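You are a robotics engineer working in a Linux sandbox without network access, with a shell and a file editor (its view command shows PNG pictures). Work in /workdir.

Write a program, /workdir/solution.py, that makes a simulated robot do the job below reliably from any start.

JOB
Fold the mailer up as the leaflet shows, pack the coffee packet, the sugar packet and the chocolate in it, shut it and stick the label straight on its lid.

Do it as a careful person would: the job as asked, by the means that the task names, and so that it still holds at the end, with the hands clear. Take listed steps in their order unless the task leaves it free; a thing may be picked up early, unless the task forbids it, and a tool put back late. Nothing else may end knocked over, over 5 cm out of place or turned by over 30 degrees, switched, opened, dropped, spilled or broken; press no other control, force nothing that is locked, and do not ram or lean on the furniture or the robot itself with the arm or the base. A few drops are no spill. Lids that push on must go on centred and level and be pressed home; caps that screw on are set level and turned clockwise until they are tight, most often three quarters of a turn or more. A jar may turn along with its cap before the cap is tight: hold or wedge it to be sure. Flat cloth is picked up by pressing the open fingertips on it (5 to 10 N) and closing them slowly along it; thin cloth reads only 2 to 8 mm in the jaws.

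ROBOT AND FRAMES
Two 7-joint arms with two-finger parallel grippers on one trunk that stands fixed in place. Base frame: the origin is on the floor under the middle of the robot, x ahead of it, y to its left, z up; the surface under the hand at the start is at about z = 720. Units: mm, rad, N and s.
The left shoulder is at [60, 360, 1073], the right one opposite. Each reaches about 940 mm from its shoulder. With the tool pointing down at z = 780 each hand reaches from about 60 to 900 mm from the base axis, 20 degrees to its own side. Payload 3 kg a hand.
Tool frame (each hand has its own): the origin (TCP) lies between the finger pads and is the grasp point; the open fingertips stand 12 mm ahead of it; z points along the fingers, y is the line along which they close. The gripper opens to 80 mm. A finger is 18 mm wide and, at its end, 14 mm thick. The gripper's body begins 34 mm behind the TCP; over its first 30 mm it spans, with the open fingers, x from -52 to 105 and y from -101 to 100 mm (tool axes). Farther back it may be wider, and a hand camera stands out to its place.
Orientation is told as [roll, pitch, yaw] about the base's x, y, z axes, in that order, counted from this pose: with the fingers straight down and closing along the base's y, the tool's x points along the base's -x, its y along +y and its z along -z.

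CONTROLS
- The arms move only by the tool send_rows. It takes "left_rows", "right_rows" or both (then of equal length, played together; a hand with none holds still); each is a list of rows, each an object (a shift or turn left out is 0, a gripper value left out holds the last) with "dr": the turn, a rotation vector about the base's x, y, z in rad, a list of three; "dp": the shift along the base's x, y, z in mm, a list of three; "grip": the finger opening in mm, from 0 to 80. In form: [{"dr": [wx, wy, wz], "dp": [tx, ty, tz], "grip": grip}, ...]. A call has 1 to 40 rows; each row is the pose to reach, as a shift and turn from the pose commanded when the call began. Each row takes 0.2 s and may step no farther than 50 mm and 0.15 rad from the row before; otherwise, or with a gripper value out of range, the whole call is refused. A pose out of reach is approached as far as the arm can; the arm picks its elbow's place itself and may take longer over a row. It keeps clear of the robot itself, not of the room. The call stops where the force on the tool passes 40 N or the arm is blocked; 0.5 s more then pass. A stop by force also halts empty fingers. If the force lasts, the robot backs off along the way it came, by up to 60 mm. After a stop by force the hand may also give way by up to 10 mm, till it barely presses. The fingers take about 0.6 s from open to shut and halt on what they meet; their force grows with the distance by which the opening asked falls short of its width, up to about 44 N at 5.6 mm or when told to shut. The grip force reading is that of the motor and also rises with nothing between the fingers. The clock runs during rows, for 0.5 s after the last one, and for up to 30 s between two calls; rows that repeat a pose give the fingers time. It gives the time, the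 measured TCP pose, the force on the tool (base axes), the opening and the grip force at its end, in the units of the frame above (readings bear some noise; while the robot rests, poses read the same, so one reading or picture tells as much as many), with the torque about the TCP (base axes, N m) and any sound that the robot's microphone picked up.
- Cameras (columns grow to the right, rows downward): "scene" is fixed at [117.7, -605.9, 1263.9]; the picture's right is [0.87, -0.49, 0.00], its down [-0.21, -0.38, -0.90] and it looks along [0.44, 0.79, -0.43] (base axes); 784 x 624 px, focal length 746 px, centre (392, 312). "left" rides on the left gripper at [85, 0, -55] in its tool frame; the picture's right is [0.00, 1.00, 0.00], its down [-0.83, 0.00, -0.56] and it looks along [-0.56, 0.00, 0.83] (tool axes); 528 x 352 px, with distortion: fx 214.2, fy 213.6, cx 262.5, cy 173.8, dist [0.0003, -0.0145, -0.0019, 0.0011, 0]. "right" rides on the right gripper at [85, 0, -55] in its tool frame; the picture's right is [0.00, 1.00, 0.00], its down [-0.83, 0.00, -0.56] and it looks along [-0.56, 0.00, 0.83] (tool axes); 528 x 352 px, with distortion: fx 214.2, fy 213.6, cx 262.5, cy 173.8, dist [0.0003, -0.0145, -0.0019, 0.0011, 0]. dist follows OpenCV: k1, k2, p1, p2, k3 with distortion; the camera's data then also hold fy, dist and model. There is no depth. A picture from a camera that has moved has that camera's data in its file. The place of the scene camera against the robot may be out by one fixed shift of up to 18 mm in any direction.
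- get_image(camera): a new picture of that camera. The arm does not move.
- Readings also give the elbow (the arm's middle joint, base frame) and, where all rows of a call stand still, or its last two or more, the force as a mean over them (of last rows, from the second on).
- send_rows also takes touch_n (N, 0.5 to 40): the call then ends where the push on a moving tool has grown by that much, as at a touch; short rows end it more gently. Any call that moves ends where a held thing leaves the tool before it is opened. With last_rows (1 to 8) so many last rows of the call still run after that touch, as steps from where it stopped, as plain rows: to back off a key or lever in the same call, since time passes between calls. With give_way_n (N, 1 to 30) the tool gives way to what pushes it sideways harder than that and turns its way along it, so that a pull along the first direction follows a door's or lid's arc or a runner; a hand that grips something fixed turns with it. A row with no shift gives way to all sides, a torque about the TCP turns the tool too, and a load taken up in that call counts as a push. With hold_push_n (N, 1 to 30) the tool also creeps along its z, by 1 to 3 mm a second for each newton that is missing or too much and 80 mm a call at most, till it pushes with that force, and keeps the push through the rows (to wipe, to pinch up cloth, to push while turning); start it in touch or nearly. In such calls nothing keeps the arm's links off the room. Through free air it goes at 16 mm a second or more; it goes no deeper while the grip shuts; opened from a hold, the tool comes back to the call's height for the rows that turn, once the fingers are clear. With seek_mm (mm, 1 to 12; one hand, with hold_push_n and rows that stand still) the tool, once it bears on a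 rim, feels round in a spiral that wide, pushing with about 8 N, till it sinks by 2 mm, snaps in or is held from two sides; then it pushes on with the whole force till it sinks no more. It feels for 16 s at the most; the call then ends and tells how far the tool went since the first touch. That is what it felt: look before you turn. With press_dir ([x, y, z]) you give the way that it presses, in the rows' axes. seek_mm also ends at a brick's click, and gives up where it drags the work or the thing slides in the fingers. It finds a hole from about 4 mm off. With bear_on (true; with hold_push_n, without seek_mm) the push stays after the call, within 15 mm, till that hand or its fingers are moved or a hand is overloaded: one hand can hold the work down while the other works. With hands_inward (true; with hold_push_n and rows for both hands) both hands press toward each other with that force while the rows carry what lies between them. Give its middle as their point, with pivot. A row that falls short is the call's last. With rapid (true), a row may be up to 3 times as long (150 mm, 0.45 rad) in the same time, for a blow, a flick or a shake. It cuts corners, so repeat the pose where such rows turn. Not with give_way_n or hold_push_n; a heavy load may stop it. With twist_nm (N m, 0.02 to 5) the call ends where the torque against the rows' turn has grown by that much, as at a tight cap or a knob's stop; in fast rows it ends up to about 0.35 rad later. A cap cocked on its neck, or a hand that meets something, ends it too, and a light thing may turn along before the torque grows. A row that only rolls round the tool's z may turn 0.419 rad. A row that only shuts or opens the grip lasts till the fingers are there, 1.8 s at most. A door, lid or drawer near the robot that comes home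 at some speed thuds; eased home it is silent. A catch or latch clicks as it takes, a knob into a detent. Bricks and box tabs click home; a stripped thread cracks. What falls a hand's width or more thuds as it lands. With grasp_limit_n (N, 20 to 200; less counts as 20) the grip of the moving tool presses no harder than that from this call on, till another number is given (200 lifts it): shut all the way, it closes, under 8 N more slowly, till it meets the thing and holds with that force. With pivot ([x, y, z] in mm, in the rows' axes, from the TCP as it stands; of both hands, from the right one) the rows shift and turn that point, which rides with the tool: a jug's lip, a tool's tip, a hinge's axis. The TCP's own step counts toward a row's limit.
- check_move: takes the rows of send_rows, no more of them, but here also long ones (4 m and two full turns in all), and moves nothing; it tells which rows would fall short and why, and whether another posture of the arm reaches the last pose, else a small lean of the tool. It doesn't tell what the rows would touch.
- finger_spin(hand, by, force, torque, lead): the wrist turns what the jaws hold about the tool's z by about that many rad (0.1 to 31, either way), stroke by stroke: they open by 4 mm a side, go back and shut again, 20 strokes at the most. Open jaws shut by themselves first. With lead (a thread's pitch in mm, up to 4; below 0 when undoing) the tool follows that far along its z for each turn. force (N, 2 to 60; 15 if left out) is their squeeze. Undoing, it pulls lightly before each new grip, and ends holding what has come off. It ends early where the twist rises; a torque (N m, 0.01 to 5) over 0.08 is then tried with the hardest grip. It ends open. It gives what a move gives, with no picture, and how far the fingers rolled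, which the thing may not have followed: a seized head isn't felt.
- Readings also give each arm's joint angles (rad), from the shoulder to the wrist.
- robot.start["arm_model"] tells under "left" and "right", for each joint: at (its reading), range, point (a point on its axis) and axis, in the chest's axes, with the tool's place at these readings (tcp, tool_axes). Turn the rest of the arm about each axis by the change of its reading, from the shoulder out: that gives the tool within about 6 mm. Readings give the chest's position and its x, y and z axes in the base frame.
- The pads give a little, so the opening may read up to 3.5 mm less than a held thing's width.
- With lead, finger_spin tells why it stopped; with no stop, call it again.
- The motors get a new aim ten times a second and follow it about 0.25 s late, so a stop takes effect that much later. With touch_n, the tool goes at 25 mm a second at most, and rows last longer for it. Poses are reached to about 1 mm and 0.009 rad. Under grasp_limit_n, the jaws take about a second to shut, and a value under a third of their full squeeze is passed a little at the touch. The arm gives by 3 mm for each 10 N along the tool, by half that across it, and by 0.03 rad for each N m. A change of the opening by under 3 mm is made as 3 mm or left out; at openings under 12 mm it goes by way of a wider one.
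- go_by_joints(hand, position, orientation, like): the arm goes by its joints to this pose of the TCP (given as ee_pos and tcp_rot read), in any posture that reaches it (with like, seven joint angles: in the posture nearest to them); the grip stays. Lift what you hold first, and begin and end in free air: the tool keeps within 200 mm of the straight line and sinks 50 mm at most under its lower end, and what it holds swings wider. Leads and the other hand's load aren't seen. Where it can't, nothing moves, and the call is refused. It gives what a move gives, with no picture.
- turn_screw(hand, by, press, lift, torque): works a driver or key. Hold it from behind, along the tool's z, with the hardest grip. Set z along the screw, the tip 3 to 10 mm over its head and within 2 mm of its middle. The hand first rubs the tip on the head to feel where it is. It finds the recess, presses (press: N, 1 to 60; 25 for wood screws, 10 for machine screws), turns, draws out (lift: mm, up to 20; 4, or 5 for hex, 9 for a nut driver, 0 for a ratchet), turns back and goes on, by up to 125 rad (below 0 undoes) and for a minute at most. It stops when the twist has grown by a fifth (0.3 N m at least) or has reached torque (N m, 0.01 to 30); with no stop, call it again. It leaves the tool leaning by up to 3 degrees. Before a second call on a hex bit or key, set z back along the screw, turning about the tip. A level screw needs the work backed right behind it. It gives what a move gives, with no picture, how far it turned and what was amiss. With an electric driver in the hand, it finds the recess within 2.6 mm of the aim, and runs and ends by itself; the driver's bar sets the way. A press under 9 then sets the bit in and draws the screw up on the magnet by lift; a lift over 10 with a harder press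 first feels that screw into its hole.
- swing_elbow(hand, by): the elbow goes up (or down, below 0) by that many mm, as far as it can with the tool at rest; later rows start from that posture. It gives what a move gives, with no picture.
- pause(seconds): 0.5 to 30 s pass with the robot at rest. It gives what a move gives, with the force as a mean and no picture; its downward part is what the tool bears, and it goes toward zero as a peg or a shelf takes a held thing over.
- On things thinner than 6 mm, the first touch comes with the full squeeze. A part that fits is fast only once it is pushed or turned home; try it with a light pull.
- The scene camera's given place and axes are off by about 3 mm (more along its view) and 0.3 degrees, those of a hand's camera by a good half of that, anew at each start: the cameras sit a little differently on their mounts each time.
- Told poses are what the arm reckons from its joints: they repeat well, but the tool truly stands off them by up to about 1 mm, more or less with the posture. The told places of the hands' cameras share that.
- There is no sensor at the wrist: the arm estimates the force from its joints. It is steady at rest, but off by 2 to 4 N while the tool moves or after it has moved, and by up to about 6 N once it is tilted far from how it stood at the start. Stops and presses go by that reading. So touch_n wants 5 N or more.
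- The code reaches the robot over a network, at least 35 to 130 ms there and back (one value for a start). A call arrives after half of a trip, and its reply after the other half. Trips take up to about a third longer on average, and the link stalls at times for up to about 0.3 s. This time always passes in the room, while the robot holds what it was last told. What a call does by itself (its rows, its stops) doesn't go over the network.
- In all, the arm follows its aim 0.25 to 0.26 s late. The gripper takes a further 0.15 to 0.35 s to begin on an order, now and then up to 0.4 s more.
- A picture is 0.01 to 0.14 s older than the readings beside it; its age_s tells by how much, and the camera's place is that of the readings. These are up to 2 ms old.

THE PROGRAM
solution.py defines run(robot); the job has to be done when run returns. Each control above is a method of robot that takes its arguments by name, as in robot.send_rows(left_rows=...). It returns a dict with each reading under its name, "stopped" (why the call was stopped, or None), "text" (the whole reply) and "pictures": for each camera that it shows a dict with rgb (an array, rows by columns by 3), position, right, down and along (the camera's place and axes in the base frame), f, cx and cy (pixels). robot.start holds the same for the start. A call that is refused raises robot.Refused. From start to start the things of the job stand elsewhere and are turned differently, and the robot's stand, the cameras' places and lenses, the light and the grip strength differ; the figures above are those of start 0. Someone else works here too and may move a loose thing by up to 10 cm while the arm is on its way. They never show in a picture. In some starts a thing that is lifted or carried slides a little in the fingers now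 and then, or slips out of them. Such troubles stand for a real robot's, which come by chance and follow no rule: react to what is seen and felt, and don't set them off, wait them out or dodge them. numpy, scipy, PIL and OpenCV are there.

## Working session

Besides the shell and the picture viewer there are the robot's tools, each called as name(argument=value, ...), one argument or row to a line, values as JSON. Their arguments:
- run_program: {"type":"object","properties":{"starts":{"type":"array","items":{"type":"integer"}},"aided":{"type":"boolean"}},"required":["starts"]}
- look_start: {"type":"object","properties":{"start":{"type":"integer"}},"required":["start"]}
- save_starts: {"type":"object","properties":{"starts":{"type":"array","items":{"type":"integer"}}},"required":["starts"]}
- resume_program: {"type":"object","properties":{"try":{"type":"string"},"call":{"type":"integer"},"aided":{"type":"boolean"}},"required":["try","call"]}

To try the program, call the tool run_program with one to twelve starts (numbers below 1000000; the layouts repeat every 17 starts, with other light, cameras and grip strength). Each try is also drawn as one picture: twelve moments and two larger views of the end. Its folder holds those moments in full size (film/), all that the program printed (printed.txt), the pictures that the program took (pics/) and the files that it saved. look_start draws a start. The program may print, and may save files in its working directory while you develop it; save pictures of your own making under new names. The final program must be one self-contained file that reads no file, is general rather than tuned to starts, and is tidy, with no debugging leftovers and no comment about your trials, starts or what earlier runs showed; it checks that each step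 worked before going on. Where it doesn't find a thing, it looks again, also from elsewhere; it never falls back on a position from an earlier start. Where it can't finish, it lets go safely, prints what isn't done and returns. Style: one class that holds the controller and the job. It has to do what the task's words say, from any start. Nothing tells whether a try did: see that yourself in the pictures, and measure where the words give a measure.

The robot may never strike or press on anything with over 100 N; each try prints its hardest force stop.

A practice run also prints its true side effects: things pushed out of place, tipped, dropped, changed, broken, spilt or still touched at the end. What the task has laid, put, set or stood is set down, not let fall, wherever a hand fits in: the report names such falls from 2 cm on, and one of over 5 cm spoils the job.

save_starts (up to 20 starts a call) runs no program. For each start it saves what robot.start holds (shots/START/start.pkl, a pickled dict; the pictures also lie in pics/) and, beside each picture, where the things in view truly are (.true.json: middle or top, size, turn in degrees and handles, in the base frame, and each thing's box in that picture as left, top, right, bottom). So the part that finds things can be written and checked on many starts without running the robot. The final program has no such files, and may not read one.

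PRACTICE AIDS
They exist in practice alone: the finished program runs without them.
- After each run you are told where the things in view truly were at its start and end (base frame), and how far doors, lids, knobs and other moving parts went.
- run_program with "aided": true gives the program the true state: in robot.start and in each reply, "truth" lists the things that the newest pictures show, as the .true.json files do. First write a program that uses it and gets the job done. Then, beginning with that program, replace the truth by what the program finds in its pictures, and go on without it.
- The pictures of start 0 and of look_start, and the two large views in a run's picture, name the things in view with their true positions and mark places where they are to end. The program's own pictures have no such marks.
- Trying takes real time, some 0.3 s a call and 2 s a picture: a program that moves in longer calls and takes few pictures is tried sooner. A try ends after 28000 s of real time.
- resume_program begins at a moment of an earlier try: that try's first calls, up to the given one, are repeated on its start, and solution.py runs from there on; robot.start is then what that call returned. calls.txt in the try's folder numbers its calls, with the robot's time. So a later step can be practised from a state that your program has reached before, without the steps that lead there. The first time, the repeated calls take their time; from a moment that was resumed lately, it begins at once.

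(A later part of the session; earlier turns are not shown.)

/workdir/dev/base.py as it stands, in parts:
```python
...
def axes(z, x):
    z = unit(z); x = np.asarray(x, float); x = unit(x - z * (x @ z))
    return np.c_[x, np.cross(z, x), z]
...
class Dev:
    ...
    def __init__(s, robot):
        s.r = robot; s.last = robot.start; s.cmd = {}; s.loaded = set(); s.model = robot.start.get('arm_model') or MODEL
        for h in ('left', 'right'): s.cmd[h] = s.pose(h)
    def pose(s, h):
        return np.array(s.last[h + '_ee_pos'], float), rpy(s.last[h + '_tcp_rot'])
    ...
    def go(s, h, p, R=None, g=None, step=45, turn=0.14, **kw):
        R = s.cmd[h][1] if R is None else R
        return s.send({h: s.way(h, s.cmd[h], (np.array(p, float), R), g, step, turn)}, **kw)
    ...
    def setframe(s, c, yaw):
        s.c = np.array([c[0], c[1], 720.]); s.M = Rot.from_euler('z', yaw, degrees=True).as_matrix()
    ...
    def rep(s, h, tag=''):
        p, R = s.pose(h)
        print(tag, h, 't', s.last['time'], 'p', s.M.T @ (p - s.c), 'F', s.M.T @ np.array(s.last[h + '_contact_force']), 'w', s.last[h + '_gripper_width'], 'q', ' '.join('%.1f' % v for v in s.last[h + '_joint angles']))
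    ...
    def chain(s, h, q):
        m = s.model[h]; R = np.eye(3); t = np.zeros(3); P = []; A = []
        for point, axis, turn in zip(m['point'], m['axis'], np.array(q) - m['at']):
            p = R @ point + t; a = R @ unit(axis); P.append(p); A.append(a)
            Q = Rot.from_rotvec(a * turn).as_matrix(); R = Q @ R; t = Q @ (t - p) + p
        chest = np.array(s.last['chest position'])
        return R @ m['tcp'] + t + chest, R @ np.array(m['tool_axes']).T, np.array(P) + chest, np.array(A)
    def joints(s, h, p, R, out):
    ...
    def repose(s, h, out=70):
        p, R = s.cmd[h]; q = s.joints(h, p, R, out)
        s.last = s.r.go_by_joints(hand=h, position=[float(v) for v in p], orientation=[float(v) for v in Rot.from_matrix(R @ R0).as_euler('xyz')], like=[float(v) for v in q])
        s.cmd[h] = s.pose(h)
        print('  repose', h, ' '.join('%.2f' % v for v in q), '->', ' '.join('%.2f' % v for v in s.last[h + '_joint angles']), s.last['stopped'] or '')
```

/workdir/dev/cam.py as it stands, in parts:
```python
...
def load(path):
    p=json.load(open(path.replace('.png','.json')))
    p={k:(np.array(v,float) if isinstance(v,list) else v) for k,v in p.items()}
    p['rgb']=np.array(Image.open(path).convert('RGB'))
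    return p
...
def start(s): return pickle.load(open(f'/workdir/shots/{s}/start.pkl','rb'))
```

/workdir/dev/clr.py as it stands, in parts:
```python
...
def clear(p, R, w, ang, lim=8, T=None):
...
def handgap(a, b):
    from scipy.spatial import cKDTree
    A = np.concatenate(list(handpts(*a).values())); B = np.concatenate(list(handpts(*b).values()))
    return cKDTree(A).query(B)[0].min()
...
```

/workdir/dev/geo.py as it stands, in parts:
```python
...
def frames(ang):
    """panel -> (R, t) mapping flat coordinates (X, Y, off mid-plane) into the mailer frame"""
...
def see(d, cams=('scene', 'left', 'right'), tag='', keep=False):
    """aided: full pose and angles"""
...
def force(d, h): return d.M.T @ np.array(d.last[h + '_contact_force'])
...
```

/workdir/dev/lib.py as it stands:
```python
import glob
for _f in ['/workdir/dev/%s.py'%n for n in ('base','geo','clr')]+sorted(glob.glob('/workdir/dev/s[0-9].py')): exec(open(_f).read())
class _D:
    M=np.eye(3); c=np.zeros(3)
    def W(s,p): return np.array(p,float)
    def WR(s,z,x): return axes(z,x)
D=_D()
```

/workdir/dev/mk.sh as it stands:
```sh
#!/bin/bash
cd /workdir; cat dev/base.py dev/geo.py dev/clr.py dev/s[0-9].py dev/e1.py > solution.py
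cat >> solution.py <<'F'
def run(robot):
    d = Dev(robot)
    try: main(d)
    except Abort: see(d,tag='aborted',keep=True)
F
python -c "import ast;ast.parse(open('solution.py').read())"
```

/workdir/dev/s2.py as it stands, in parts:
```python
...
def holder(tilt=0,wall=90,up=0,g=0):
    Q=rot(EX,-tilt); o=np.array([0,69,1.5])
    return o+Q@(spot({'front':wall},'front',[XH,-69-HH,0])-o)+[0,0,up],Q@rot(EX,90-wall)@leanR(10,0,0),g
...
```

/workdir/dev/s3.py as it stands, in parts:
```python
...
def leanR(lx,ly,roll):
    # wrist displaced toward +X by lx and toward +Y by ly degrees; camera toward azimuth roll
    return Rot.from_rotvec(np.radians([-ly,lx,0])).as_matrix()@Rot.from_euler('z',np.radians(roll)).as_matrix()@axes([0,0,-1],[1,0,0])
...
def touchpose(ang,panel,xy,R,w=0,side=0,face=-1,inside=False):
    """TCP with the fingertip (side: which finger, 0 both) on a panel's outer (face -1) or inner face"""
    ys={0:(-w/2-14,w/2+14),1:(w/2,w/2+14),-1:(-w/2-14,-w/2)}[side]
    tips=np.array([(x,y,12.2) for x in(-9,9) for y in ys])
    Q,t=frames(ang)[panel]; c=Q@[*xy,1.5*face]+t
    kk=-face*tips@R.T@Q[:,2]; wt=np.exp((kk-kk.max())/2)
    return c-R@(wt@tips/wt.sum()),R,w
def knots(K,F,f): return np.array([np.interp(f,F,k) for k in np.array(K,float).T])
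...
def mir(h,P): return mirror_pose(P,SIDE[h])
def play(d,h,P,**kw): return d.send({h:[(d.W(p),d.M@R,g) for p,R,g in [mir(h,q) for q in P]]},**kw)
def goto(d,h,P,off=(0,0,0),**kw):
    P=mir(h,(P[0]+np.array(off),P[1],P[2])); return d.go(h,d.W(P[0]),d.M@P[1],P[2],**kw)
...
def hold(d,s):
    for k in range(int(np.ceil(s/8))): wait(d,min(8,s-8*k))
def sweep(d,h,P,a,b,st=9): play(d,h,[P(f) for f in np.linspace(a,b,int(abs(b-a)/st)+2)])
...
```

resume_program(
  try="065_start7",
  call=378,
  aided=true,
)

```text
start 7: the program ran to its end; ended at 556 s after 60 calls; force stops 0; side effects: none; picture: runs/068_start7/film.png
truly, at the start (base frame, mm): mailer middle [485.0, -36.0, 721.0], turned -91.0 degrees; coffee packet middle [521.0, 327.0, 738.0], turned -94.0 degrees; mailer inside top [489.0, -36.0, 723.0], turned -91.0 degrees; sugar packet middle [608.0, 315.0, 737.0], turned -99.0 degrees; chocolate middle [695.0, 304.0, 736.0], turned -95.0 degrees; label middle [667.0, -465.0, 795.0], turned -89.0 degrees; order board middle [615.0, 315.0, 735.0], turned -97.0 degrees; mailer right outer wall middle [482.0, -181.0, 721.0], turned to 0.0 degrees (shut 90.0, open 0.0); mailer left inner wall middle [490.0, 188.0, 721.0], turned to 0.0 degrees (shut 90.0, open 0.0); mailer right wall top middle [481.0, -221.0, 721.0], turned to 0.0 degrees (shut 90.0, open 0.0); mailer right back ear middle [587.0, -175.0, 721.0], turned to 0.0 degrees (shut 90.0, open 0.0); mailer left wall top middle [490.0, 149.0, 721.0], turned to 0.0 degrees (shut 90.0, open 0.0); mailer right inner wall middle [480.0, -260.0, 721.0], turned to 0.0 degrees (shut 90.0, open 0.0); mailer right front ear middle [378.0, -170.0, 721.0], turned to -0.0 degrees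 (shut 90.0, open 0.0); mailer back wall middle [591.0, -38.0, 721.0], turned to -0.0 degrees (shut 90.0, open 0.0); mailer left outer wall middle [489.0, 109.0, 721.0], turned to 0.0 degrees (shut 90.0, open 0.0)
truly, at the end (base frame, mm): mailer middle [450.0, -31.0, 721.0], turned -90.0 degrees; coffee packet middle [454.0, -31.0, 733.0], turned 0.0 degrees; sugar packet middle [455.0, -87.0, 732.0], turned -1.0 degrees; chocolate middle [454.0, 27.0, 731.0], turned 0.0 degrees; label middle [667.0, -465.0, 795.0], turned -89.0 degrees; mailer left lid wing middle [542.0, 84.0, 863.0], turned to -51.4 degrees (shut 90.0, open 0.0); mailer left wall top middle [450.0, 74.0, 795.0], turned to 80.3 degrees (shut 90.0, open 0.0); mailer right wall top middle [451.0, -136.0, 795.0], turned to 80.2 degrees (shut 90.0, open 0.0); mailer left outer wall middle [450.0, 78.0, 758.0], turned to 89.7 degrees (shut 90.0, open 0.0); mailer left front ear middle [412.0, 74.0, 757.0], turned to 89.6 degrees (shut 90.0, open 0.0); mailer left inner wall middle [450.0, 70.0, 760.0], turned to 99.0 degrees (shut 90.0, open 0.0); mailer right lid wing middle [543.0, -145.0, 863.0], turned to -51.9 degrees (shut 90.0, open 0.0); order board middle [615.0, 315.0, 735.0], turned -97.0 degrees; mailer right outer wall middle [451.0, -139.0, 758.0], turned to 89.7 degrees (shut 90.0, open 0.0); mailer lid middle [521.0, -31.0, 862.0], turned to 0.1 degrees (shut 90.0, open 0.0); mailer front wall middle [381.0, -31.0, 758.0], turned to 90.0 degrees (shut 90.0, open 0.0)
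truly, parts that move: mailer right outer wall turns from 90 (shut) to 0 (open) degrees: 0 at the start, 0 to 89.7 on the way, 89.7 at the end; mailer left inner wall turns from 90 (shut) to 0 (open) degrees: 0 at the start, 0 to 99 on the way, 99 at the end; mailer right wall top turns from 90 (shut) to 0 (open) degrees: 0 at the start, 0 to 80.2 on the way, 80.2 at the end; mailer right back ear turns from 90 (shut) to 0 (open) degrees: 0 at the start, 0 to 89.6 on the way, 89.6 at the end; mailer left wall top turns from 90 (shut) to 0 (open) degrees: 0 at the start, 0 to 80.3 on the way, 80.3 at the end; mailer right inner wall turns from 90 (shut) to 0 (open) degrees: 0 at the start, 0 to 99.2 on the way, 99.2 at the end; mailer right front ear turns from 90 (shut) to 0 (open) degrees: -0 at the start, -0 to -0 on the way, -0 at the end; mailer back wall turns from 90 (shut) to 0 (open) degrees: -0 at the start, -0 to 89.2 on the way, 89.2 at the end
 t470 [450.7 -30.9 720.4] [  0.4   0.  -89.8] front=90 bearR=90 outerR=90 topR=80 innerR=99 fearL=90 wingL=-51 outerL=90 topL=80 innerL=99
chocolate w 44.6 18.1
  f [-0.6  1.9 -1.6]
  [-52.8  -4.   33.3] body/topL:4.8 body/innerL:4.8
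 left t 494.7 p [-52.9  -4.   33.7] F [ 0.6  0.9 -0.3] w 44.6 q 0.8 0.6 -0.0 2.2 -0.3 0.6 1.0
  in (array([-57.9,   3.5,  11. ]), np.float64(89.80347110723054), 0)
sugar packet w 47.5 17.7
  f [ 0.7  0.3 -2.7]
  [52.5 -4.  34.7] f-/innerR:4.5
 left t 522.6 p [51.8 -4.6 34.6] F [-1.7  1.6 -2.1] w 47.3 q 0.8 0.6 0.1 2.1 0.6 0.2 0.3
  in (array([56.1,  4.1, 12. ]), np.float64(88.80347110723054), 0)
coffee packet w 50.9 16.3
  f [ 1.4 -1.2 -1.5]
  [ 0. -4. 45.] body/topR:1.9 body/innerR:1.9 body/topL:1.9 body/innerL:1.9
 left t 550.5 p [ 0.1 -4.5 43.9] F [ 0.8  2.1 -0.5] w 50.4 q 0.8 0.6 0.0 2.2 -0.0 0.4 0.8
  in (array([ 0.1,  3.3, 13. ]), np.float64(89.80347110723054), 0)
packed t556 [450.3 -30.9 719.5] [  0.    0.  -89.7] front=90 bearR~90 outerR=90 topR=80 innerR=99 fearL=90 wingL=-51 outerL=90 topL=80 innerL=99 wingR=-52 bearL=90
```

```bash
cd /workdir; cat > dev/s6.py <<'E'
KW=[[-66,14,14,20,88,50],[-20,18,12,0,85,52],[40,20,-6,-40,85,52],[90,12,-16,-85,85,52],[155,0,-24,-90,85,52]]
def wingpush(f,lid=0):
    K=np.array(KW,float); lx,ly,ro,s,r=knots(K[:,1:],K[:,0],f)
    return touchpose({'back':89,'lid':lid,'wingR':f},'wingR',(96.7+r,142+s),leanR(lx,ly,ro))
def wing(d,h,peak=148,t=10):
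    P=wingpush
    goto(d,h,P(-64),(110,-60,110)); d.repose(h,100); goto(d,h,P(-64),(20,10,70)); goto(d,h,P(-64),step=15)
    sweep(d,h,P,-64,30); see(d,tag='30',keep=True); sweep(d,h,P,30,100); see(d,tag='100',keep=True); sweep(d,h,P,100,peak); see(d,tag='peak',keep=True)
    hold(d,t); sweep(d,h,P,peak,65); goto(d,h,P(65),(60,-30,70)); see(d,tag='wing')
def grab(d,h):
    goto(d,h,holder(g=50),(110,-20,130)); d.repose(h,120); goto(d,h,holder(g=50),(10,0,60)); goto(d,h,holder(g=50),step=15); goto(d,h,holder(),grasp_limit_n=200); d.loaded.add(h)
def letgo(d,h):
    d.go(h,d.cmd[h][0],g=50); d.loaded.discard(h); goto(d,h,holder(g=50),(10,0,60)); goto(d,h,holder(g=50),(150,-10,130))
E
cat > /tmp/a.py <<'E'
exec(open('/workdir/dev/lib.py').read())
BOXA={'front':90,'back':89,'fearR':90,'fearL':90,'bearR':90,'bearL':90,'outerR':90,'outerL':90,'topR':80,'topL':80,'innerR':99,'innerL':99}
H=mir('left',holder())
for f in range(-66,156,17):
    P=wingpush(f); print(f,P[0],clear(*P,{**BOXA,'wingR':f,'wingL':-51},12),'gap %.0f'%handgap(P,H))
print(clear(*holder(g=50),{**BOXA,'wingR':85},15), '|', clear(holder()[0]+[10,0,60],holder()[1],50,{**BOXA,'wingR':85},15))
E
python /tmp/a.py
```

```text
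-66 [105.5 131.2 173.9] f+/wingR:-1.5 f-/wingR:8.1 gap 172
-49 [120.4 125.6 172.6] f+/wingR:-1 f-/wingR:10.5 gap 181
-32 [133.2 116.1 171.2] f+/wingR:-0 gap 188
-15 [143.  103.3 170.3] f+/wingR:-0.2 gap 183
2 [149.4  87.9 170.6] f+/wingR:-0.4 gap 167
19 [152.1  71.  170.6] f+/wingR:-0.5 gap 152
36 [150.7  53.6 170. ] f+/wingR:-0.3 gap 136
53 [143.6  38.1 169.5] f+/wingR:-0 gap 118
70 [132.1  25.6 169.3] f+/wingR:-0.2 gap 103
87 [117.3  16.9 168.8] f+/wingR:-0.4 gap 81
104 [101.7  11.4 167.5] f+/wingR:-0.3 gap 61
121 [ 86.7  14.9 167.4] f+/wingR:0 f-/wingR:11.5 gap 44
138 [ 73.8  23.4 167.4] f+/wingR:0.1 f-/wingR:9.1 gap 31
155 [ 64.1  35.3 167.4] block/tuck:4.7 f+/wingR:0.1 f-/wingR:6 gap 22
body/front:9.1 body/fearR:11.5 body/bearR:12.7 body/wingR:-1.3 body/outerR:8.4 body/topR:8.1 body/innerR:8.2 f-/topR:12.3 f-/innerR:12.3 | body/wingR:-1.5
```

```bash
cd /workdir; python - <<'E'
s=open('dev/s6.py').read()
s=s[:s.index('def grab')]+'''def sidehold(g=0): return np.array([104.7,-42,60.]),leanR(0,-18,-90),g
def grab(d,h):
    goto(d,h,sidehold(50),(110,-20,130)); d.repose(h,120); goto(d,h,sidehold(50),(0,-15,50)); goto(d,h,sidehold(50),step=15); goto(d,h,sidehold(),grasp_limit_n=20); d.loaded.add(h)
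def letgo(d,h):
    d.go(h,d.cmd[h][0],g=50); d.loaded.discard(h); goto(d,h,sidehold(50),(0,-15,50)); goto(d,h,sidehold(50),(150,-10,130))
def tuckpinch(f,lid,g,az=0,X=0,r=52):
    Q,t=frames({'back':89,'lid':lid,'tuck':f})['tuck']; a=np.radians(az)
    return Q@[X,276.6+r,0]+t,Q@axes([-np.sin(a),-np.cos(a),0],[1,0,0]),g
'''
open('dev/s6.py','w').write(s)
E
cat > /tmp/a.py <<'E'
exec(open('/workdir/dev/lib.py').read())
BOXA={'front':90,'back':89,'fearR':90,'fearL':90,'bearR':90,'bearL':90,'outerR':90,'outerL':90,'topR':80,'topL':80,'innerR':99,'innerL':99}
H=mir('left',sidehold())
print([round(handgap(wingpush(f),H)) for f in (100,130,155)])
print(clear(*sidehold(50),{**BOXA,'wingR':85},15), '|', clear(sidehold()[0]+[0,-15,50],sidehold()[1],50,{**BOXA,'wingR':85},15))
import pickle
st=pickle.load(open('/workdir/shots/7/start.pkl','rb'))
class Rb: start=st
d=Dev(Rb); d.setframe([450,-31],-90)
for az,X in ((0,0),(20,20),(35,40),(50,60)):
  for f,lid in ((0,0),(60,-8),(100,-12),(120,-12)):
    P=tuckpinch(f,lid,5,az,X); p=d.W(P[0]); R=d.M@P[1]; q=d.joints('right',p,R,120); t=d.chain('right',q)
    print(az,f,P[0],'err %.1f'%np.linalg.norm(t[0]-p),np.round(q,1),clear(*P,{**BOXA,'wingR':85,'wingL':85,'lid':lid,'tuck':f},10))
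E
python /tmp/a.py
```

```text
[43, 32, 37]
body/front:10.8 body/fearR:13.2 body/outerR:10.6 body/topR:10.7 body/innerR:10.7 f+/front:11.1 | 
0 0 [  0.   73.5 261.1] err 0.0 [-0.5  0.5  1.2  2.1 -0.5  1.  -0.6] f+/tuck:1 f-/tuck:1
0 60 [  0.   50.9 240.2] err 0.0 [-0.7  0.4  1.4  2.4 -1.8  0.8  0.6] f+/tuck:1 f-/tuck:1
0 100 [  0.   48.6 208.4] err 0.0 [-0.   0.5  0.9  2.5 -2.4  1.6  1.1] f+/tuck:1 f-/tuck:1
0 120 [  0.   50.8 190.4] err 0.0 [ 0.2  0.7  0.6  2.5 -2.5  2.   1.2] f+/tuck:1 f-/tuck:1
20 0 [ 20.   73.5 261.1] err 0.0 [-0.8  0.4  1.4  2.3 -0.2  0.6 -0.9] body/tuck:6.1 f+/tuck:1 f-/tuck:1
20 60 [ 20.   50.9 240.2] err 0.0 [-0.9  0.4  1.4  2.4 -2.4  0.4  0.9] body/tuck:6.1 f+/tuck:1 f-/tuck:1
20 100 [ 20.   48.6 208.4] err 10.3 [-0.4  0.4  1.   2.7 -2.8  1.4  1.2] body/tuck:6.1 cam/wingR:5.8 f+/tuck:1 f-/tuck:1
20 120 [ 20.   50.8 190.4] err 55.7 [ 0.   0.6  0.6  2.6 -2.8  1.9  1.1] body/tuck:6.1 cam/wingR:3.3 f+/tuck:1 f-/tuck:1
35 0 [ 40.   73.5 261.1] err 0.0 [-1.   0.4  1.5  2.4  0.3  0.5 -1.4] body/tuck:0.3 f+/tuck:1 f-/tuck:1
35 60 [ 40.   50.9 240.2] err 7.3 [-1.   0.4  1.5  2.4 -2.8  0.3  1.5] body/tuck:0.3 f+/tuck:1 f-/tuck:1
35 100 [ 40.   48.6 208.4] err 81.7 [-0.7  0.4  1.1  2.7 -2.8  1.2  1.3] body/tuck:0.3 body/wingR:4.8 f+/tuck:1 f-/tuck:1
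35 120 [ 40.   50.8 190.4] err 151.4 [-0.3  0.5  0.7  2.8 -2.8  1.8  1.1] body/lid:0.8 body/tuck:0.3 body/bearR:5.8 body/wingR:-1.5 body/outerR:-0.8 body/topR:-1.2 body/innerR:-1.3 cam/wingR:2.7 f+/tuck:1 f-/tuck:1
50 0 [ 60.   73.5 261.1] err 0.0 [-1.1  0.5  1.5  2.4  0.8  0.5 -1.9] body/tuck:8.8 f+/tuck:1 f-/tuck:1
50 60 [ 60.   50.9 240.2] err 73.9 [-0.6  0.5  0.8  2.7 -0.7 -0.5 -1.2] body/tuck:8.8 f+/tuck:1 f-/tuck:1
50 100 [ 60.   48.6 208.4] err 150.2 [-0.9  0.4  1.2  2.8 -2.8  1.2  1.4] body/tuck:8.8 body/wingR:-1.1 f+/tuck:1 f+/wingR:8.8 f-/tuck:1
50 120 [ 60.   50.8 190.4] err 0.0 [-0.5  0.5  0.7  2.6  2.4  1.5  1.2] body/lid:0.8 body/tuck:8.8 body/bearR:5.9 body/wingR:-1.5 body/outerR:-1.5 body/topR:-1.1 body/innerR:-0.6 f+/tuck:1 f+/wingR:7.3 f-/tuck:1 f-/wingR:8.7
```

```bash
cd /workdir; cat >> dev/s6.py <<'E'
def tuckfold(d,h='right',peak=118):
    P=tuckpinch(0,d.ang['lid'],50); l0=d.ang['lid']
    goto(d,h,P,(200,-60,60)); d.repose(h,120); goto(d,h,P,(0,0,60)); goto(d,h,P,step=15); goto(d,h,tuckpinch(0,l0,5))
    F=lambda f: tuckpinch(f,np.interp(f,[0,100],[l0,-10]),5)
    sweep(d,h,F,0,60,7); see(d,tag='60',keep=True); sweep(d,h,F,60,peak,7); see(d,tag='peak',keep=True); d.rep(h); hold(d,8)
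    sweep(d,h,lambda f: tuckpinch(f,np.interp(f,[70,peak],[-2,-10]),5),peak,70,7); P=tuckpinch(70,-2,40); goto(d,h,P); goto(d,h,P,-50*P[1][:,2]); see(d,tag='tuck')
E
cat > dev/e1.py <<'E'
def main(d):
    see(d); grab(d,'right'); wing(d,'left'); grab(d,'left'); letgo(d,'right'); wing(d,'right'); letgo(d,'left'); tuckfold(d)
E
dev/mk.sh; tail -1 runs/068_start7/calls.txt
```

```text
438 556.4 s get_image
```

resume_program(
  try="068_start7",
  call=438,
  aided=true,
)

```text
start 7: the program crashed; ended at 560 s after 5 calls; force stops 0; side effects: none; picture: runs/069_start7/film.png
truly, at the start (base frame, mm): mailer middle [485.0, -36.0, 721.0], turned -91.0 degrees; coffee packet middle [521.0, 327.0, 738.0], turned -94.0 degrees; mailer inside top [489.0, -36.0, 723.0], turned -91.0 degrees; sugar packet middle [608.0, 315.0, 737.0], turned -99.0 degrees; chocolate middle [695.0, 304.0, 736.0], turned -95.0 degrees; label middle [667.0, -465.0, 795.0], turned -89.0 degrees; order board middle [615.0, 315.0, 735.0], turned -97.0 degrees; mailer right outer wall middle [482.0, -181.0, 721.0], turned to 0.0 degrees (shut 90.0, open 0.0); mailer left inner wall middle [490.0, 188.0, 721.0], turned to 0.0 degrees (shut 90.0, open 0.0); mailer right wall top middle [481.0, -221.0, 721.0], turned to 0.0 degrees (shut 90.0, open 0.0); mailer right back ear middle [587.0, -175.0, 721.0], turned to 0.0 degrees (shut 90.0, open 0.0); mailer left wall top middle [490.0, 149.0, 721.0], turned to 0.0 degrees (shut 90.0, open 0.0); mailer right inner wall middle [480.0, -260.0, 721.0], turned to 0.0 degrees (shut 90.0, open 0.0); mailer right front ear middle [378.0, -170.0, 721.0], turned to -0.0 degrees (shut 90.0, open 0.0); mailer back wall middle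 [591.0, -38.0, 721.0], turned to -0.0 degrees (shut 90.0, open 0.0); mailer left outer wall middle [489.0, 109.0, 721.0], turned to 0.0 degrees (shut 90.0, open 0.0)
truly, at the end (base frame, mm): mailer middle [450.0, -31.0, 721.0], turned -90.0 degrees; coffee packet middle [454.0, -31.0, 733.0], turned 0.0 degrees; mailer inside top [454.0, -31.0, 723.0], turned -90.0 degrees; sugar packet middle [455.0, -87.0, 732.0], turned -1.0 degrees; chocolate middle [454.0, 27.0, 731.0], turned 0.0 degrees; label middle [667.0, -465.0, 795.0], turned -89.0 degrees; mailer right wall top middle [451.0, -136.0, 795.0], turned to 80.2 degrees (shut 90.0, open 0.0); mailer right front ear middle [413.0, -136.0, 757.0], turned to 89.6 degrees (shut 90.0, open 0.0); mailer right lid wing middle [543.0, -145.0, 863.0], turned to -51.9 degrees (shut 90.0, open 0.0); mailer right outer wall middle [451.0, -139.0, 758.0], turned to 89.7 degrees (shut 90.0, open 0.0); mailer right inner wall middle [451.0, -132.0, 760.0], turned to 99.2 degrees (shut 90.0, open 0.0); mailer left lid wing middle [542.0, 84.0, 863.0], turned to -51.4 degrees (shut 90.0, open 0.0); mailer left wall top middle [450.0, 74.0, 795.0], turned to 80.3 degrees (shut 90.0, open 0.0); mailer left outer wall middle [450.0, 78.0, 758.0], turned to 89.7 degrees (shut 90.0, open 0.0); mailer left inner wall middle [450.0, 70.0, 760.0], turned to 99.0 degrees (shut 90.0, open 0.0); mailer left back ear middle [488.0, 74.0, 757.0], turned to 89.6 degrees (shut 90.0, open 0.0)
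truly, parts that move: mailer right outer wall turns from 90 (shut) to 0 (open) degrees: 0 at the start, 0 to 89.7 on the way, 89.7 at the end; mailer left inner wall turns from 90 (shut) to 0 (open) degrees: 0 at the start, 0 to 99 on the way, 99 at the end; mailer right wall top turns from 90 (shut) to 0 (open) degrees: 0 at the start, 0 to 80.2 on the way, 80.2 at the end; mailer right back ear turns from 90 (shut) to 0 (open) degrees: 0 at the start, 0 to 89.6 on the way, 89.6 at the end; mailer left wall top turns from 90 (shut) to 0 (open) degrees: 0 at the start, 0 to 80.3 on the way, 80.3 at the end; mailer right inner wall turns from 90 (shut) to 0 (open) degrees: 0 at the start, 0 to 99.2 on the way, 99.2 at the end; mailer right front ear turns from 90 (shut) to 0 (open) degrees: -0 at the start, -0 to 89.6 on the way, 89.6 at the end; mailer back wall turns from 90 (shut) to 0 (open) degrees: -0 at the start, -0 to 89.2 on the way, 89.2 at the end
 t556 [450.3 -30.9 719.5] [  0.    0.  -89.7] front=90 wingR=-52 outerR=90 topR=80 innerR=99 fearL=90 wingL=-51 outerL=90 topL=80 innerL=99
Traceback (most recent call last):
  File "solution.py", line 543, in run
    try: main(d)
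         ~~~~^^^
  File "solution.py", line 540, in main
    see(d); grab(d,'right'); wing(d,'left'); grab(d,'left'); letgo(d,'right'); wing(d,'right'); letgo(d,'left'); tuckfold(d)
            ~~~~^^^^^^^^^^^
  File "solution.py", line 527, in grab
    goto(d,h,sidehold(50),(110,-20,130)); d.repose(h,120); goto(d,h,sidehold(50),(0,-15,50)); goto(d,h,sidehold(50),step=15); goto(d,h,sidehold(),grasp_limit_n=20); d.loaded.add(h)
                                          ~~~~~~~~^^^^^^^
  File "solution.py", line 141, in repose
    s.last = s.r.go_by_joints(hand=h, position=[float(v) for v in p], orientation=[float(v) for v in Rot.from_matrix(R @ R0).as_euler('xyz')], like=[float(v) for v in q])
             ~~~~~~~~~~~~~~~~^^^^^^^^^^^^^^^^^^^^^^^^^^^^^^^^^^^^^^^^^^^^^^^^^^^^^^^^^^^^^^^^^^^^^^^^^^^^^^^^^^^^^^^^^^^^^^^^^^^^^^^^^^^^^^^^^^^^^^^^^^^^^^^^^^^^^^^^^^^^^
Refused: it found no way there; nothing moved
```

```bash
cd /workdir; python - <<'E'
s=open('dev/base.py').read()
s=s.replace("        s.last = s.r.go_by_joints(hand=h,","        was = ' '.join('%.2f' % v for v in s.last[h + '_joint angles'])\n        try: s.last = s.r.go_by_joints(hand=h,")
s=s.replace("        s.cmd[h] = s.pose(h)\n        print('  repose', h, ' '.join('%.2f' % v for v in q), '->', ' '.join('%.2f' % v for v in s.last[h + '_joint angles']), s.last['stopped'] or '')","        except s.r.Refused as e: print('  repose refused', h, was, '->', ' '.join('%.2f' % v for v in q), e)\n        s.cmd[h] = s.pose(h)")
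open('dev/base.py','w').write(s)
E
dev/mk.sh
```

```text
(no output)
```

resume_program(
  try="068_start7",
  call=438,
  aided=true,
)

```text
start 7: the program ran to its end; ended at 665 s after 78 calls; force stops 0; side effects: parcel flap is still touched; picture: runs/070_start7/film.png
truly, at the start (base frame, mm): mailer middle [485.0, -36.0, 721.0], turned -91.0 degrees; coffee packet middle [521.0, 327.0, 738.0], turned -94.0 degrees; mailer inside top [489.0, -36.0, 723.0], turned -91.0 degrees; sugar packet middle [608.0, 315.0, 737.0], turned -99.0 degrees; chocolate middle [695.0, 304.0, 736.0], turned -95.0 degrees; label middle [667.0, -465.0, 795.0], turned -89.0 degrees; order board middle [615.0, 315.0, 735.0], turned -97.0 degrees; mailer right outer wall middle [482.0, -181.0, 721.0], turned to 0.0 degrees (shut 90.0, open 0.0); mailer left inner wall middle [490.0, 188.0, 721.0], turned to 0.0 degrees (shut 90.0, open 0.0); mailer right wall top middle [481.0, -221.0, 721.0], turned to 0.0 degrees (shut 90.0, open 0.0); mailer right back ear middle [587.0, -175.0, 721.0], turned to 0.0 degrees (shut 90.0, open 0.0); mailer left wall top middle [490.0, 149.0, 721.0], turned to 0.0 degrees (shut 90.0, open 0.0); mailer right inner wall middle [480.0, -260.0, 721.0], turned to 0.0 degrees (shut 90.0, open 0.0); mailer right front ear middle [378.0, -170.0, 721.0], turned to -0.0 degrees (shut 90.0, open 0.0); mailer back wall middle [591.0, -38.0, 721.0], turned to -0.0 degrees (shut 90.0, open 0.0); mailer left outer wall middle [489.0, 109.0, 721.0], turned to 0.0 degrees (shut 90.0, open 0.0)
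truly, at the end (base frame, mm): mailer middle [487.0, -9.0, 721.0], turned -90.0 degrees; coffee packet middle [492.0, -12.0, 733.0], turned -1.0 degrees; mailer inside top [491.0, -8.0, 723.0], turned -90.0 degrees; sugar packet middle [487.0, -66.0, 732.0], turned -1.0 degrees; chocolate middle [497.0, 47.0, 731.0], turned -2.0 degrees; label middle [667.0, -465.0, 795.0], turned -89.0 degrees; mailer tuck flap middle [477.0, -9.0, 942.0], turned to 19.7 degrees (shut 90.0, open 0.0); mailer lid middle [527.0, -8.0, 856.0], turned to 22.7 degrees (shut 90.0, open 0.0); mailer left lid wing middle [501.0, 91.0, 846.0], turned to 85.3 degrees (shut 90.0, open 0.0); mailer right lid wing middle [502.0, -107.0, 846.0], turned to 87.3 degrees (shut 90.0, open 0.0); mailer left wall top middle [486.0, 97.0, 795.0], turned to 80.8 degrees (shut 90.0, open 0.0); mailer right wall top middle [487.0, -114.0, 795.0], turned to 80.6 degrees (shut 90.0, open 0.0); mailer front wall middle [418.0, -9.0, 758.0], turned to 90.0 degrees (shut 90.0, open 0.0); mailer back wall middle [555.0, -8.0, 758.0], turned to 91.1 degrees (shut 90.0, open 0.0); mailer left inner wall middle [486.0, 93.0, 760.0], turned to 98.5 degrees (shut 90.0, open 0.0); mailer left front ear middle [448.0, 96.0, 757.0], turned to 89.6 degrees (shut 90.0, open 0.0)
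truly, parts that move: mailer right outer wall turns from 90 (shut) to 0 (open) degrees: 0 at the start, 0 to 90.3 on the way, 89.7 at the end; mailer left inner wall turns from 90 (shut) to 0 (open) degrees: 0 at the start, 0 to 99.6 on the way, 98.5 at the end; mailer right wall top turns from 90 (shut) to 0 (open) degrees: 0 at the start, 0 to 80.6 on the way, 80.6 at the end; mailer right back ear turns from 90 (shut) to 0 (open) degrees: 0 at the start, 0 to 89.9 on the way, 89.6 at the end; mailer left wall top turns from 90 (shut) to 0 (open) degrees: 0 at the start, 0 to 80.8 on the way, 80.8 at the end; mailer right inner wall turns from 90 (shut) to 0 (open) degrees: 0 at the start, 0 to 100 on the way, 99 at the end; mailer right front ear turns from 90 (shut) to 0 (open) degrees: -0 at the start, -0 to 89.9 on the way, 89.6 at the end; mailer back wall turns from 90 (shut) to 0 (open) degrees: -0 at the start, -0 to 91.1 on the way, 91.1 at the end
 t556 [450.3 -30.9 719.5] [  0.    0.  -89.7] front=90 wingR=-52 outerR=90 topR=80 fearL=90 wingL=-51 outerL=90 topL=80 innerL=99
  repose refused right -2.25 0.41 2.37 2.96 -1.13 0.35 1.18 -> -2.07 0.49 2.18 2.95 -1.25 0.45 1.25 it found no way there; nothing moved
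30 t577 [449.  -30.  720.5] [  0.    0.  -89.4] front=90 lid=4 wingR=-52 outerR=90 topR=80 fearL~90 wingL=19 outerL=90 topL=80 innerL=99 back=91 fearR=90 bearR=90 innerR=100 bearL=90
100 t580 [448.7 -30.3 720.5] [  0.    0.5 -89.3] front=90 lid=6 wingR~-52 outerR=90 topR=80 fearL~90 wingL=106 outerL=90 topL=80 innerL=99 back~91 fearR=90 bearR=90 innerR=100 bearL~90
peak t582 [453.8 -32.  720.5] [  0.    0.  -91.9] front=90 wingR~-52 outerR=90 topR=80 fearL~90 wingL=144 outerL~90 topL=80 innerL=99 back~91 fearR=90 bearR~90 innerR=100 bearL~90
wing t598 [449.8 -29.6 720.5] [  0.    0.  -89.7] front=90 wingR=-52 outerR=90 topR=80 fearL~90 wingL=85 outerL~90 topL=80 innerL~99 back=89 fearR=90 bearR=90 innerR=100 bearL~90
30 t622 [448.8 -29.4 720.1] [ -0.3   0.2 -89.6] front=90 wingR=18 outerR=90 topR=80 fearL=90 wingL=85 outerL=90 topL=81 innerL=100 back=91 fearR~90 bearR=90 innerR=99 bearL=90
100 t625 [448.  -29.1 720.4] [ -0.1  -0.4 -90. ] front=90 lid=5 wingR=100 outerR~90 topR=80 fearL=90 wingL=85 outerL=90 topL=81 innerL=100 back~91 fearR~90 bearR~90 innerR=99 bearL=90
peak t627 [450.  -28.6 720.5] [  0.    0.  -88.9] front=90 wingR=148 outerR~90 topR=80 fearL=90 wingL~85 outerL=90 topL=81 innerL=100 back~91 fearR~90 bearR~90 innerR~99 bearL=90
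wing t642 [449.1 -29.1 719.5] [  0.    0.  -89.3] front=90 wingR=88 outerR~90 topR~80 fearL=90 wingL=85 outerL=90 topL=81 innerL=100 back=90 fearR~90 bearR~90 innerR~99 bearL=90
60 t662 [463.  -28.6 719.5] [  0.    0.  -89.5] front~90 lid=6 wingR=88 outerR~90 topR=80 fearL=90 wingL=85 outerL=90 topL=81 innerL=99 back=90 fearR~90 bearR~90 innerR~99 bearL~90 tuck=32
STOP stopped in row 3 (right hand): the held thing left the tool; the commanded pose is now the measured one
aborted t665 [487.   -8.6 719.5] [  0.    0.  -89.5] front=90 lid=23 wingR=87 outerR~90 topR=81 fearL=90 wingL=85 outerL~90 topL=81 innerL=98 back=91 fearR~90 bearR~90 innerR~99 bearL~90 tuck=20
```

```bash
cd /workdir; python - <<'E'
s=open('dev/s6.py').read()
s=s[:s.index('def tuckpinch')]+'''def tuckpinch(f,lid,g,X=45,r=44,up=1):
    Q,t=frames({'back':90,'lid':lid,'tuck':f})['tuck']
    return Q@[X,276.6+r,0]+t+[0,0,up],Q@axes([0,-1,0],[1,0,0]),g
def tuckfold(d,h='right',peak=118):
    l0=d.ang['lid']+d.ang['back']-90; P=tuckpinch(0,l0,50,up=0)
    goto(d,h,P,(160,-60,60)); d.repose(h,120); goto(d,h,P,(0,0,60)); goto(d,h,P,step=15); goto(d,h,tuckpinch(0,l0,0,up=0))
    F=lambda f: tuckpinch(f,np.interp(f,[0,100],[l0,-10]),0)
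    sweep(d,h,F,0,60,7); see(d,tag='60',keep=True); sweep(d,h,F,60,peak,7); see(d,tag='peak',keep=True); d.rep(h); hold(d,8)
    sweep(d,h,lambda f: tuckpinch(f,np.interp(f,[70,peak],[0,-10]),0),peak,70,7); P=tuckpinch(70,0,40); goto(d,h,P); goto(d,h,P,-55*P[1][:,2]); see(d,tag='tuck')
def corner(lid,f,r,beta,extra=0,X=0):
    """jaws astride the tuck's crease; front fingertip on the tuck at r, rear one on the lid"""
    f,b=np.radians([f,beta]); c=r*np.array([np.sin(f),np.cos(f)])+1.5*np.array([-np.cos(f),np.sin(f)])
    z=np.array([-np.sin(b),-np.cos(b)]); y=np.array([-np.cos(b),np.sin(b)]); g=(c[0]+1.5)/np.cos(b)+extra
    p=c+y*g/2-12.2*z; Q,t=frames({'back':90,'lid':lid})['lid']
    return Q@[X,276.6+p[1],p[0]]+t,Q@axes([0,z[1],z[0]],[1,0,0]),g
def lidpress(lid,lean,g,s=104,X=0):
    Q,t=frames({'back':90,'lid':lid})['lid']; R=leanR(0,-lean,0)
    return Q@[X,142+s,-1.5]+t-R@[0,np.sign(R[1,1])*g/2,12.2],R,g
def close(d,h='right'):
    l0=d.ang['lid']+d.ang['back']-90; f0=d.ang['tuck']
    P=corner(l0,f0-8,48,-25,20); goto(d,h,P,-50*P[1][:,2]); goto(d,h,P,step=15)
    play(d,h,[corner(l0,*knots([[f0-8,48,-25,20],[95,42,-25,8],[112,38,-28,0]],[0,.6,1],t)) for t in np.linspace(0,1,10)]); see(d,tag='corner',keep=True)
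    F=lambda l: corner(l,112,38,np.interp(l,[0,68],[-28,-45]))
    a=l0
    for b in (20,35,50,68): sweep(d,h,F,a,b,4); a=b; see(d,tag=b,keep=True); print('   ',force(d,h))
    play(d,h,[lidpress(*knots([[68,23,46],[70,10,80],[88,0,80]],[0,.4,1],t)) for t in np.linspace(0,1,10)]); see(d,tag='88',keep=True); print('   ',force(d,h))
    goto(d,h,lidpress(92,0,80),step=1,touch_n=10); see(d,tag='home',keep=True); print('   ',force(d,h)); hold(d,8)
    goto(d,h,lidpress(90,0,80),(0,0,120),step=10); see(d,tag='free'); hold(d,16); see(d,tag='later')
'''
open('dev/s6.py','w').write(s)
E
cat > /tmp/a.py <<'E'
exec(open('/workdir/dev/lib.py').read())
BOXA={'front':90,'back':90,'fearR':90,'fearL':90,'bearR':90,'bearL':90,'outerR':90,'outerL':90,'topR':80,'topL':80,'innerR':99,'innerL':99,'wingR':88,'wingL':88}
H=mir('left',sidehold())
for f in (0,60,90,118):
    P=tuckpinch(f,-10,3); print(f,round(handgap(P,H)),clear(*P,{**BOXA,'lid':-10,'tuck':f},10))
for l,f,r,b in ((0,60,48,-25),(0,95,42,-25),(0,112,38,-28),(40,112,38,-38),(68,112,38,-45)):
    P=corner(l,f,r,b); print(l,f,P[0],P[2],clear(*P,{**BOXA,'lid':l,'tuck':f},10))
for a in ([68,23,46],[70,10,80],[88,0,80]):
    P=lidpress(*a); print(a,P[0],clear(*P,{**BOXA,'lid':a[0],'tuck':100},10))
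E
python /tmp/a.py; grep -n "6[34][0-9]\.[0-9] s" runs/070_start7/calls.txt | tail -14
```

```text
0 112 f+/tuck:0.2 f-/tuck:-0.2
60 24 f+/tuck:-0.8 f-/tuck:0.8
90 16 f+/tuck:-1 f-/tuck:1
118 1 f+/tuck:-1 f-/tuck:1
0 60 [  0.   54.5 235.6] 46.6940922134455 f+/tuck:-1.2 f-/lid:4.3 f-/tuck:4.1
0 95 [  0.   53.9 207.9] 47.96484324173294 f+/tuck:0 f-/lid:0 f-/tuck:9.4
0 112 [  0.   57.6 197.1] 42.23908266503489 f+/tuck:-0 f-/lid:0
40 112 [  0.  -13.5 157.8] 47.3279028147309 f+/tuck:-0 f-/lid:0
68 112 [  0.  -37.8 108.5] 52.74294824478953 f+/front:6.1 f+/tuck:0 f-/lid:0
[68, 23, 46] [  0.  -52.8 117.1] f+/tuck:5.8 f-/lid:-0
[70, 10, 80] [  0.  -69.7 116.5] f-/lid:-0
[88, 0, 80] [  0.  -74.9  91.8] f-/lid:0
493:493 635.9 s send_rows
494:494 638.5 s send_rows
495:495 641.3 s send_rows
496:496 642.5 s send_rows
497:497 642.5 s get_image
498:498 642.6 s get_image
499:499 642.7 s get_image
500:500 644.0 s send_rows
501:501 645.1 s send_rows
502:502 646.9 s send_rows
503:503 649.4 s send_rows
```

```bash
cd /workdir; sed -i 's/def tuckpinch(f,lid,g,X=45/def tuckpinch(f,lid,g,X=56/; s/def tuckfold(d,h=.right.,peak=118)/def tuckfold(d,h="right",peak=114)/' dev/s6.py; sed -i 's/(0,60,90,118)/(0,60,90,114)/' /tmp/a.py; python /tmp/a.py | head -4
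cat > dev/e1.py <<'E'
def main(d):
    see(d); d.loaded.add('left'); tuckfold(d); letgo(d,'left'); see(d); close(d)
E
dev/mk.sh
```

```text
0 120 f+/tuck:0.2 f-/tuck:-0.2
60 32 f+/tuck:-0.8 f-/tuck:0.8
90 27 f+/tuck:-1 f-/tuck:1
114 5 body/wingR:8.4 f+/tuck:-1 f-/tuck:1
```

resume_program(
  try="070_start7",
  call=499,
  aided=true,
)

```text
start 7: the program ran to its end; ended at 727 s after 69 calls; force stops 0; side effects: none; picture: runs/071_start7/film.png
truly, at the start (base frame, mm): mailer middle [485.0, -36.0, 721.0], turned -91.0 degrees; coffee packet middle [521.0, 327.0, 738.0], turned -94.0 degrees; mailer inside top [489.0, -36.0, 723.0], turned -91.0 degrees; sugar packet middle [608.0, 315.0, 737.0], turned -99.0 degrees; chocolate middle [695.0, 304.0, 736.0], turned -95.0 degrees; label middle [667.0, -465.0, 795.0], turned -89.0 degrees; order board middle [615.0, 315.0, 735.0], turned -97.0 degrees; mailer right outer wall middle [482.0, -181.0, 721.0], turned to 0.0 degrees (shut 90.0, open 0.0); mailer left inner wall middle [490.0, 188.0, 721.0], turned to 0.0 degrees (shut 90.0, open 0.0); mailer right wall top middle [481.0, -221.0, 721.0], turned to 0.0 degrees (shut 90.0, open 0.0); mailer right back ear middle [587.0, -175.0, 721.0], turned to 0.0 degrees (shut 90.0, open 0.0); mailer left wall top middle [490.0, 149.0, 721.0], turned to 0.0 degrees (shut 90.0, open 0.0); mailer right inner wall middle [480.0, -260.0, 721.0], turned to 0.0 degrees (shut 90.0, open 0.0); mailer right front ear middle [378.0, -170.0, 721.0], turned to -0.0 degrees (shut 90.0, open 0.0); mailer back wall middle [591.0, -38.0, 721.0], turned to -0.0 degrees (shut 90.0, open 0.0); mailer left outer wall middle [489.0, 109.0, 721.0], turned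 to 0.0 degrees (shut 90.0, open 0.0)
truly, at the end (base frame, mm): label middle [667.0, -465.0, 795.0], turned -89.0 degrees; mailer lid middle [440.0, -29.0, 792.0], turned to 90.9 degrees (shut 90.0, open 0.0); mailer front wall middle [371.0, -30.0, 758.0], turned to 89.3 degrees (shut 90.0, open 0.0); mailer tuck flap middle [374.0, -30.0, 757.0], turned to 88.7 degrees (shut 90.0, open 0.0); mailer left wall top middle [438.0, 76.0, 795.0], turned to 80.8 degrees (shut 90.0, open 0.0); mailer right wall top middle [442.0, -134.0, 795.0], turned to 80.5 degrees (shut 90.0, open 0.0); mailer left lid wing middle [439.0, 68.0, 765.0], turned to 89.2 degrees (shut 90.0, open 0.0); mailer right lid wing middle [442.0, -126.0, 764.0], turned to 89.2 degrees (shut 90.0, open 0.0); mailer left front ear middle [400.0, 75.0, 757.0], turned to 89.6 degrees (shut 90.0, open 0.0); mailer right front ear middle [404.0, -135.0, 757.0], turned to 89.6 degrees (shut 90.0, open 0.0); mailer left inner wall middle [438.0, 72.0, 760.0], turned to 98.6 degrees (shut 90.0, open 0.0); mailer right inner wall middle [442.0, -130.0, 760.0], turned to 98.9 degrees (shut 90.0, open 0.0); mailer left outer wall middle [438.0, 80.0, 758.0], turned to 89.7 degrees (shut 90.0, open 0.0); mailer right outer wall middle [442.0, -137.0, 758.0], turned to 89.7 degrees (shut 90.0, open 0.0); mailer back wall middle [508.0, -28.0, 758.0], turned to 91.0 degrees (shut 90.0, open 0.0); order board middle [615.0, 315.0, 735.0], turned -97.0 degrees
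truly, parts that move: mailer right outer wall turns from 90 (shut) to 0 (open) degrees: 0 at the start, 0 to 90.3 on the way, 89.7 at the end; mailer left inner wall turns from 90 (shut) to 0 (open) degrees: 0 at the start, 0 to 99.4 on the way, 98.6 at the end; mailer right wall top turns from 90 (shut) to 0 (open) degrees: 0 at the start, 0 to 80.5 on the way, 80.5 at the end; mailer right back ear turns from 90 (shut) to 0 (open) degrees: 0 at the start, 0 to 89.6 on the way, 89.6 at the end; mailer left wall top turns from 90 (shut) to 0 (open) degrees: 0 at the start, 0 to 80.9 on the way, 80.8 at the end; mailer right inner wall turns from 90 (shut) to 0 (open) degrees: 0 at the start, 0 to 98.9 on the way, 98.9 at the end; mailer right front ear turns from 90 (shut) to 0 (open) degrees: -0 at the start, -0 to 89.6 on the way, 89.6 at the end; mailer back wall turns from 90 (shut) to 0 (open) degrees: -0 at the start, -0 to 91.1 on the way, 91 at the end
 [  0.   0. -89.] front=90 back~90 lid=-2 wingR=87 topR~80 fearL=90 bearL=90 wingL=84 outerL=90 topL=81 innerL=99 tuck=57
peak t659 [452.  -29.1 720.5] [  0.   0. -89.] front=90 back=87 lid=-5 wingR=87 topR=80 fearL=90 bearL=90 wingL=84 outerL=90 topL=81 innerL=99 tuck=112 bearR=90
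 right t 659.2 p [ 56.1  50.9 196.4] F [-1.  -1.7  1.7] w 2.9 q -1.4 -0.7 2.3 2.5 -2.0 1.3 1.7
tuck t672 [451.  -29.4 720.5] [  0.    0.  -89.5] front=90 back=89 wingR=87 topR=80 fearL=90 bearL=90 wingL=84 outerL=90 topL=81 innerL=99 tuck=66 bearR~90
 t676 [451.  -29.4 719.5] [  0.    0.  -89.5] front~90 back~89 wingR=87 topR=80 fearL=90 bearL~90 wingL=84 outerL=90 topL=81 innerL~99 tuck=66 bearR~90 outerR=90 innerR=99
corner t684 [451.  -29.2 719.5] [  0.    0.  -89.7] front~90 back=89 wingR=87 topR=80 fearL~90 bearL=90 wingL=84 outerL~90 topL=81 innerL~99 tuck=110 bearR=90 outerR~90 innerR=99
20 t686 [450.  -29.6 719.5] [  0.    0.  -89.5] front=90 back=91 lid=18 wingR=87 topR=80 fearL~90 bearL~90 wingL=84 outerL~90 topL=81 innerL=99 tuck=115 bearR~90 outerR~90 innerR=99
    [0.5 0.6 2.7]
35 t688 [450.  -29.6 719.5] [  0.    0.  -89.5] front=90 back=91 lid=32 wingR=87 topR=80 fearL~90 bearL~90 wingL=87 outerL~90 topL=81 innerL=99 tuck=114 bearR~90 outerR~90 innerR=99
    [ 0.3 -0.3  3.9]
50 t690 [449.  -29.6 719.5] [  0.    0.  -89.5] front=90 back=91 lid=48 wingR=88 topR=80 fearL~90 bearL~90 wingL=88 outerL~90 topL=81 innerL=99 tuck=116 bearR~90 outerR~90 innerR=99
    [ 0.6 -2.9  3.7]
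68 t693 [451.  -29.4 719.5] [  0.    0.  -89.5] front=90 back=91 lid=66 wingR=89 topR=80 fearL=90 bearL~90 wingL=89 outerL~90 topL=81 innerL~99 tuck=113 bearR~90 outerR~90 innerR=99 fearR=90
    [ 1.6 -3.4  3.1]
88 t696 [440.  -29.  719.5] [  0.   0. -89.] front=89 back=91 lid=88 wingR=89 topR=80 fearL=90 bearL~90 wingL=89 outerL=90 topL=81 innerL=99 tuck=92 bearR~90 outerR=90 innerR=99 fearR=90
    [-0.7 -0.8  0.5]
home t698 [440.  -29.  719.5] [  0.   0. -89.] front=89 back=91 lid=91 wingR=89 topR=80 fearL=90 bearL~90 wingL=89 outerL=90 topL=81 innerL=99 tuck=89 bearR~90 outerR=90 innerR~99 fearR~90
    [ 1.  -1.9  1. ]
free t710 [440.  -29.  719.5] [  0.   0. -89.] front=89 back=91 lid=91 wingR=89 topR=80 fearL=90 bearL~90 wingL=89 outerL=90 topL=81 innerL=99 tuck=89 bearR~90 outerR=90 innerR=99 fearR=90
later t727 [440.  -29.  719.5] [  0.   0. -89.] front=89 back=91 lid=91 wingR=89 topR=80 fearL=90 bearL~90 wingL=89 outerL=90 topL=81 innerL=99 tuck=89 bearR~90 outerR=90 innerR=99 fearR=90
```

```bash
cd /workdir; tail -1 runs/071_start7/calls.txt; python - <<'E'
exec(open('dev/cam.py').read())
import glob
ims=[]
for s in (0,7,4,15):
    p=load(f'shots/{s}/pics/000_right.png'); ims.append(p['rgb'])
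Image.fromarray(np.vstack([np.hstack(ims[:2]),np.hstack(ims[2:])])).save('view/a.png')
E
```

```text
568 727.3 s get_image
```

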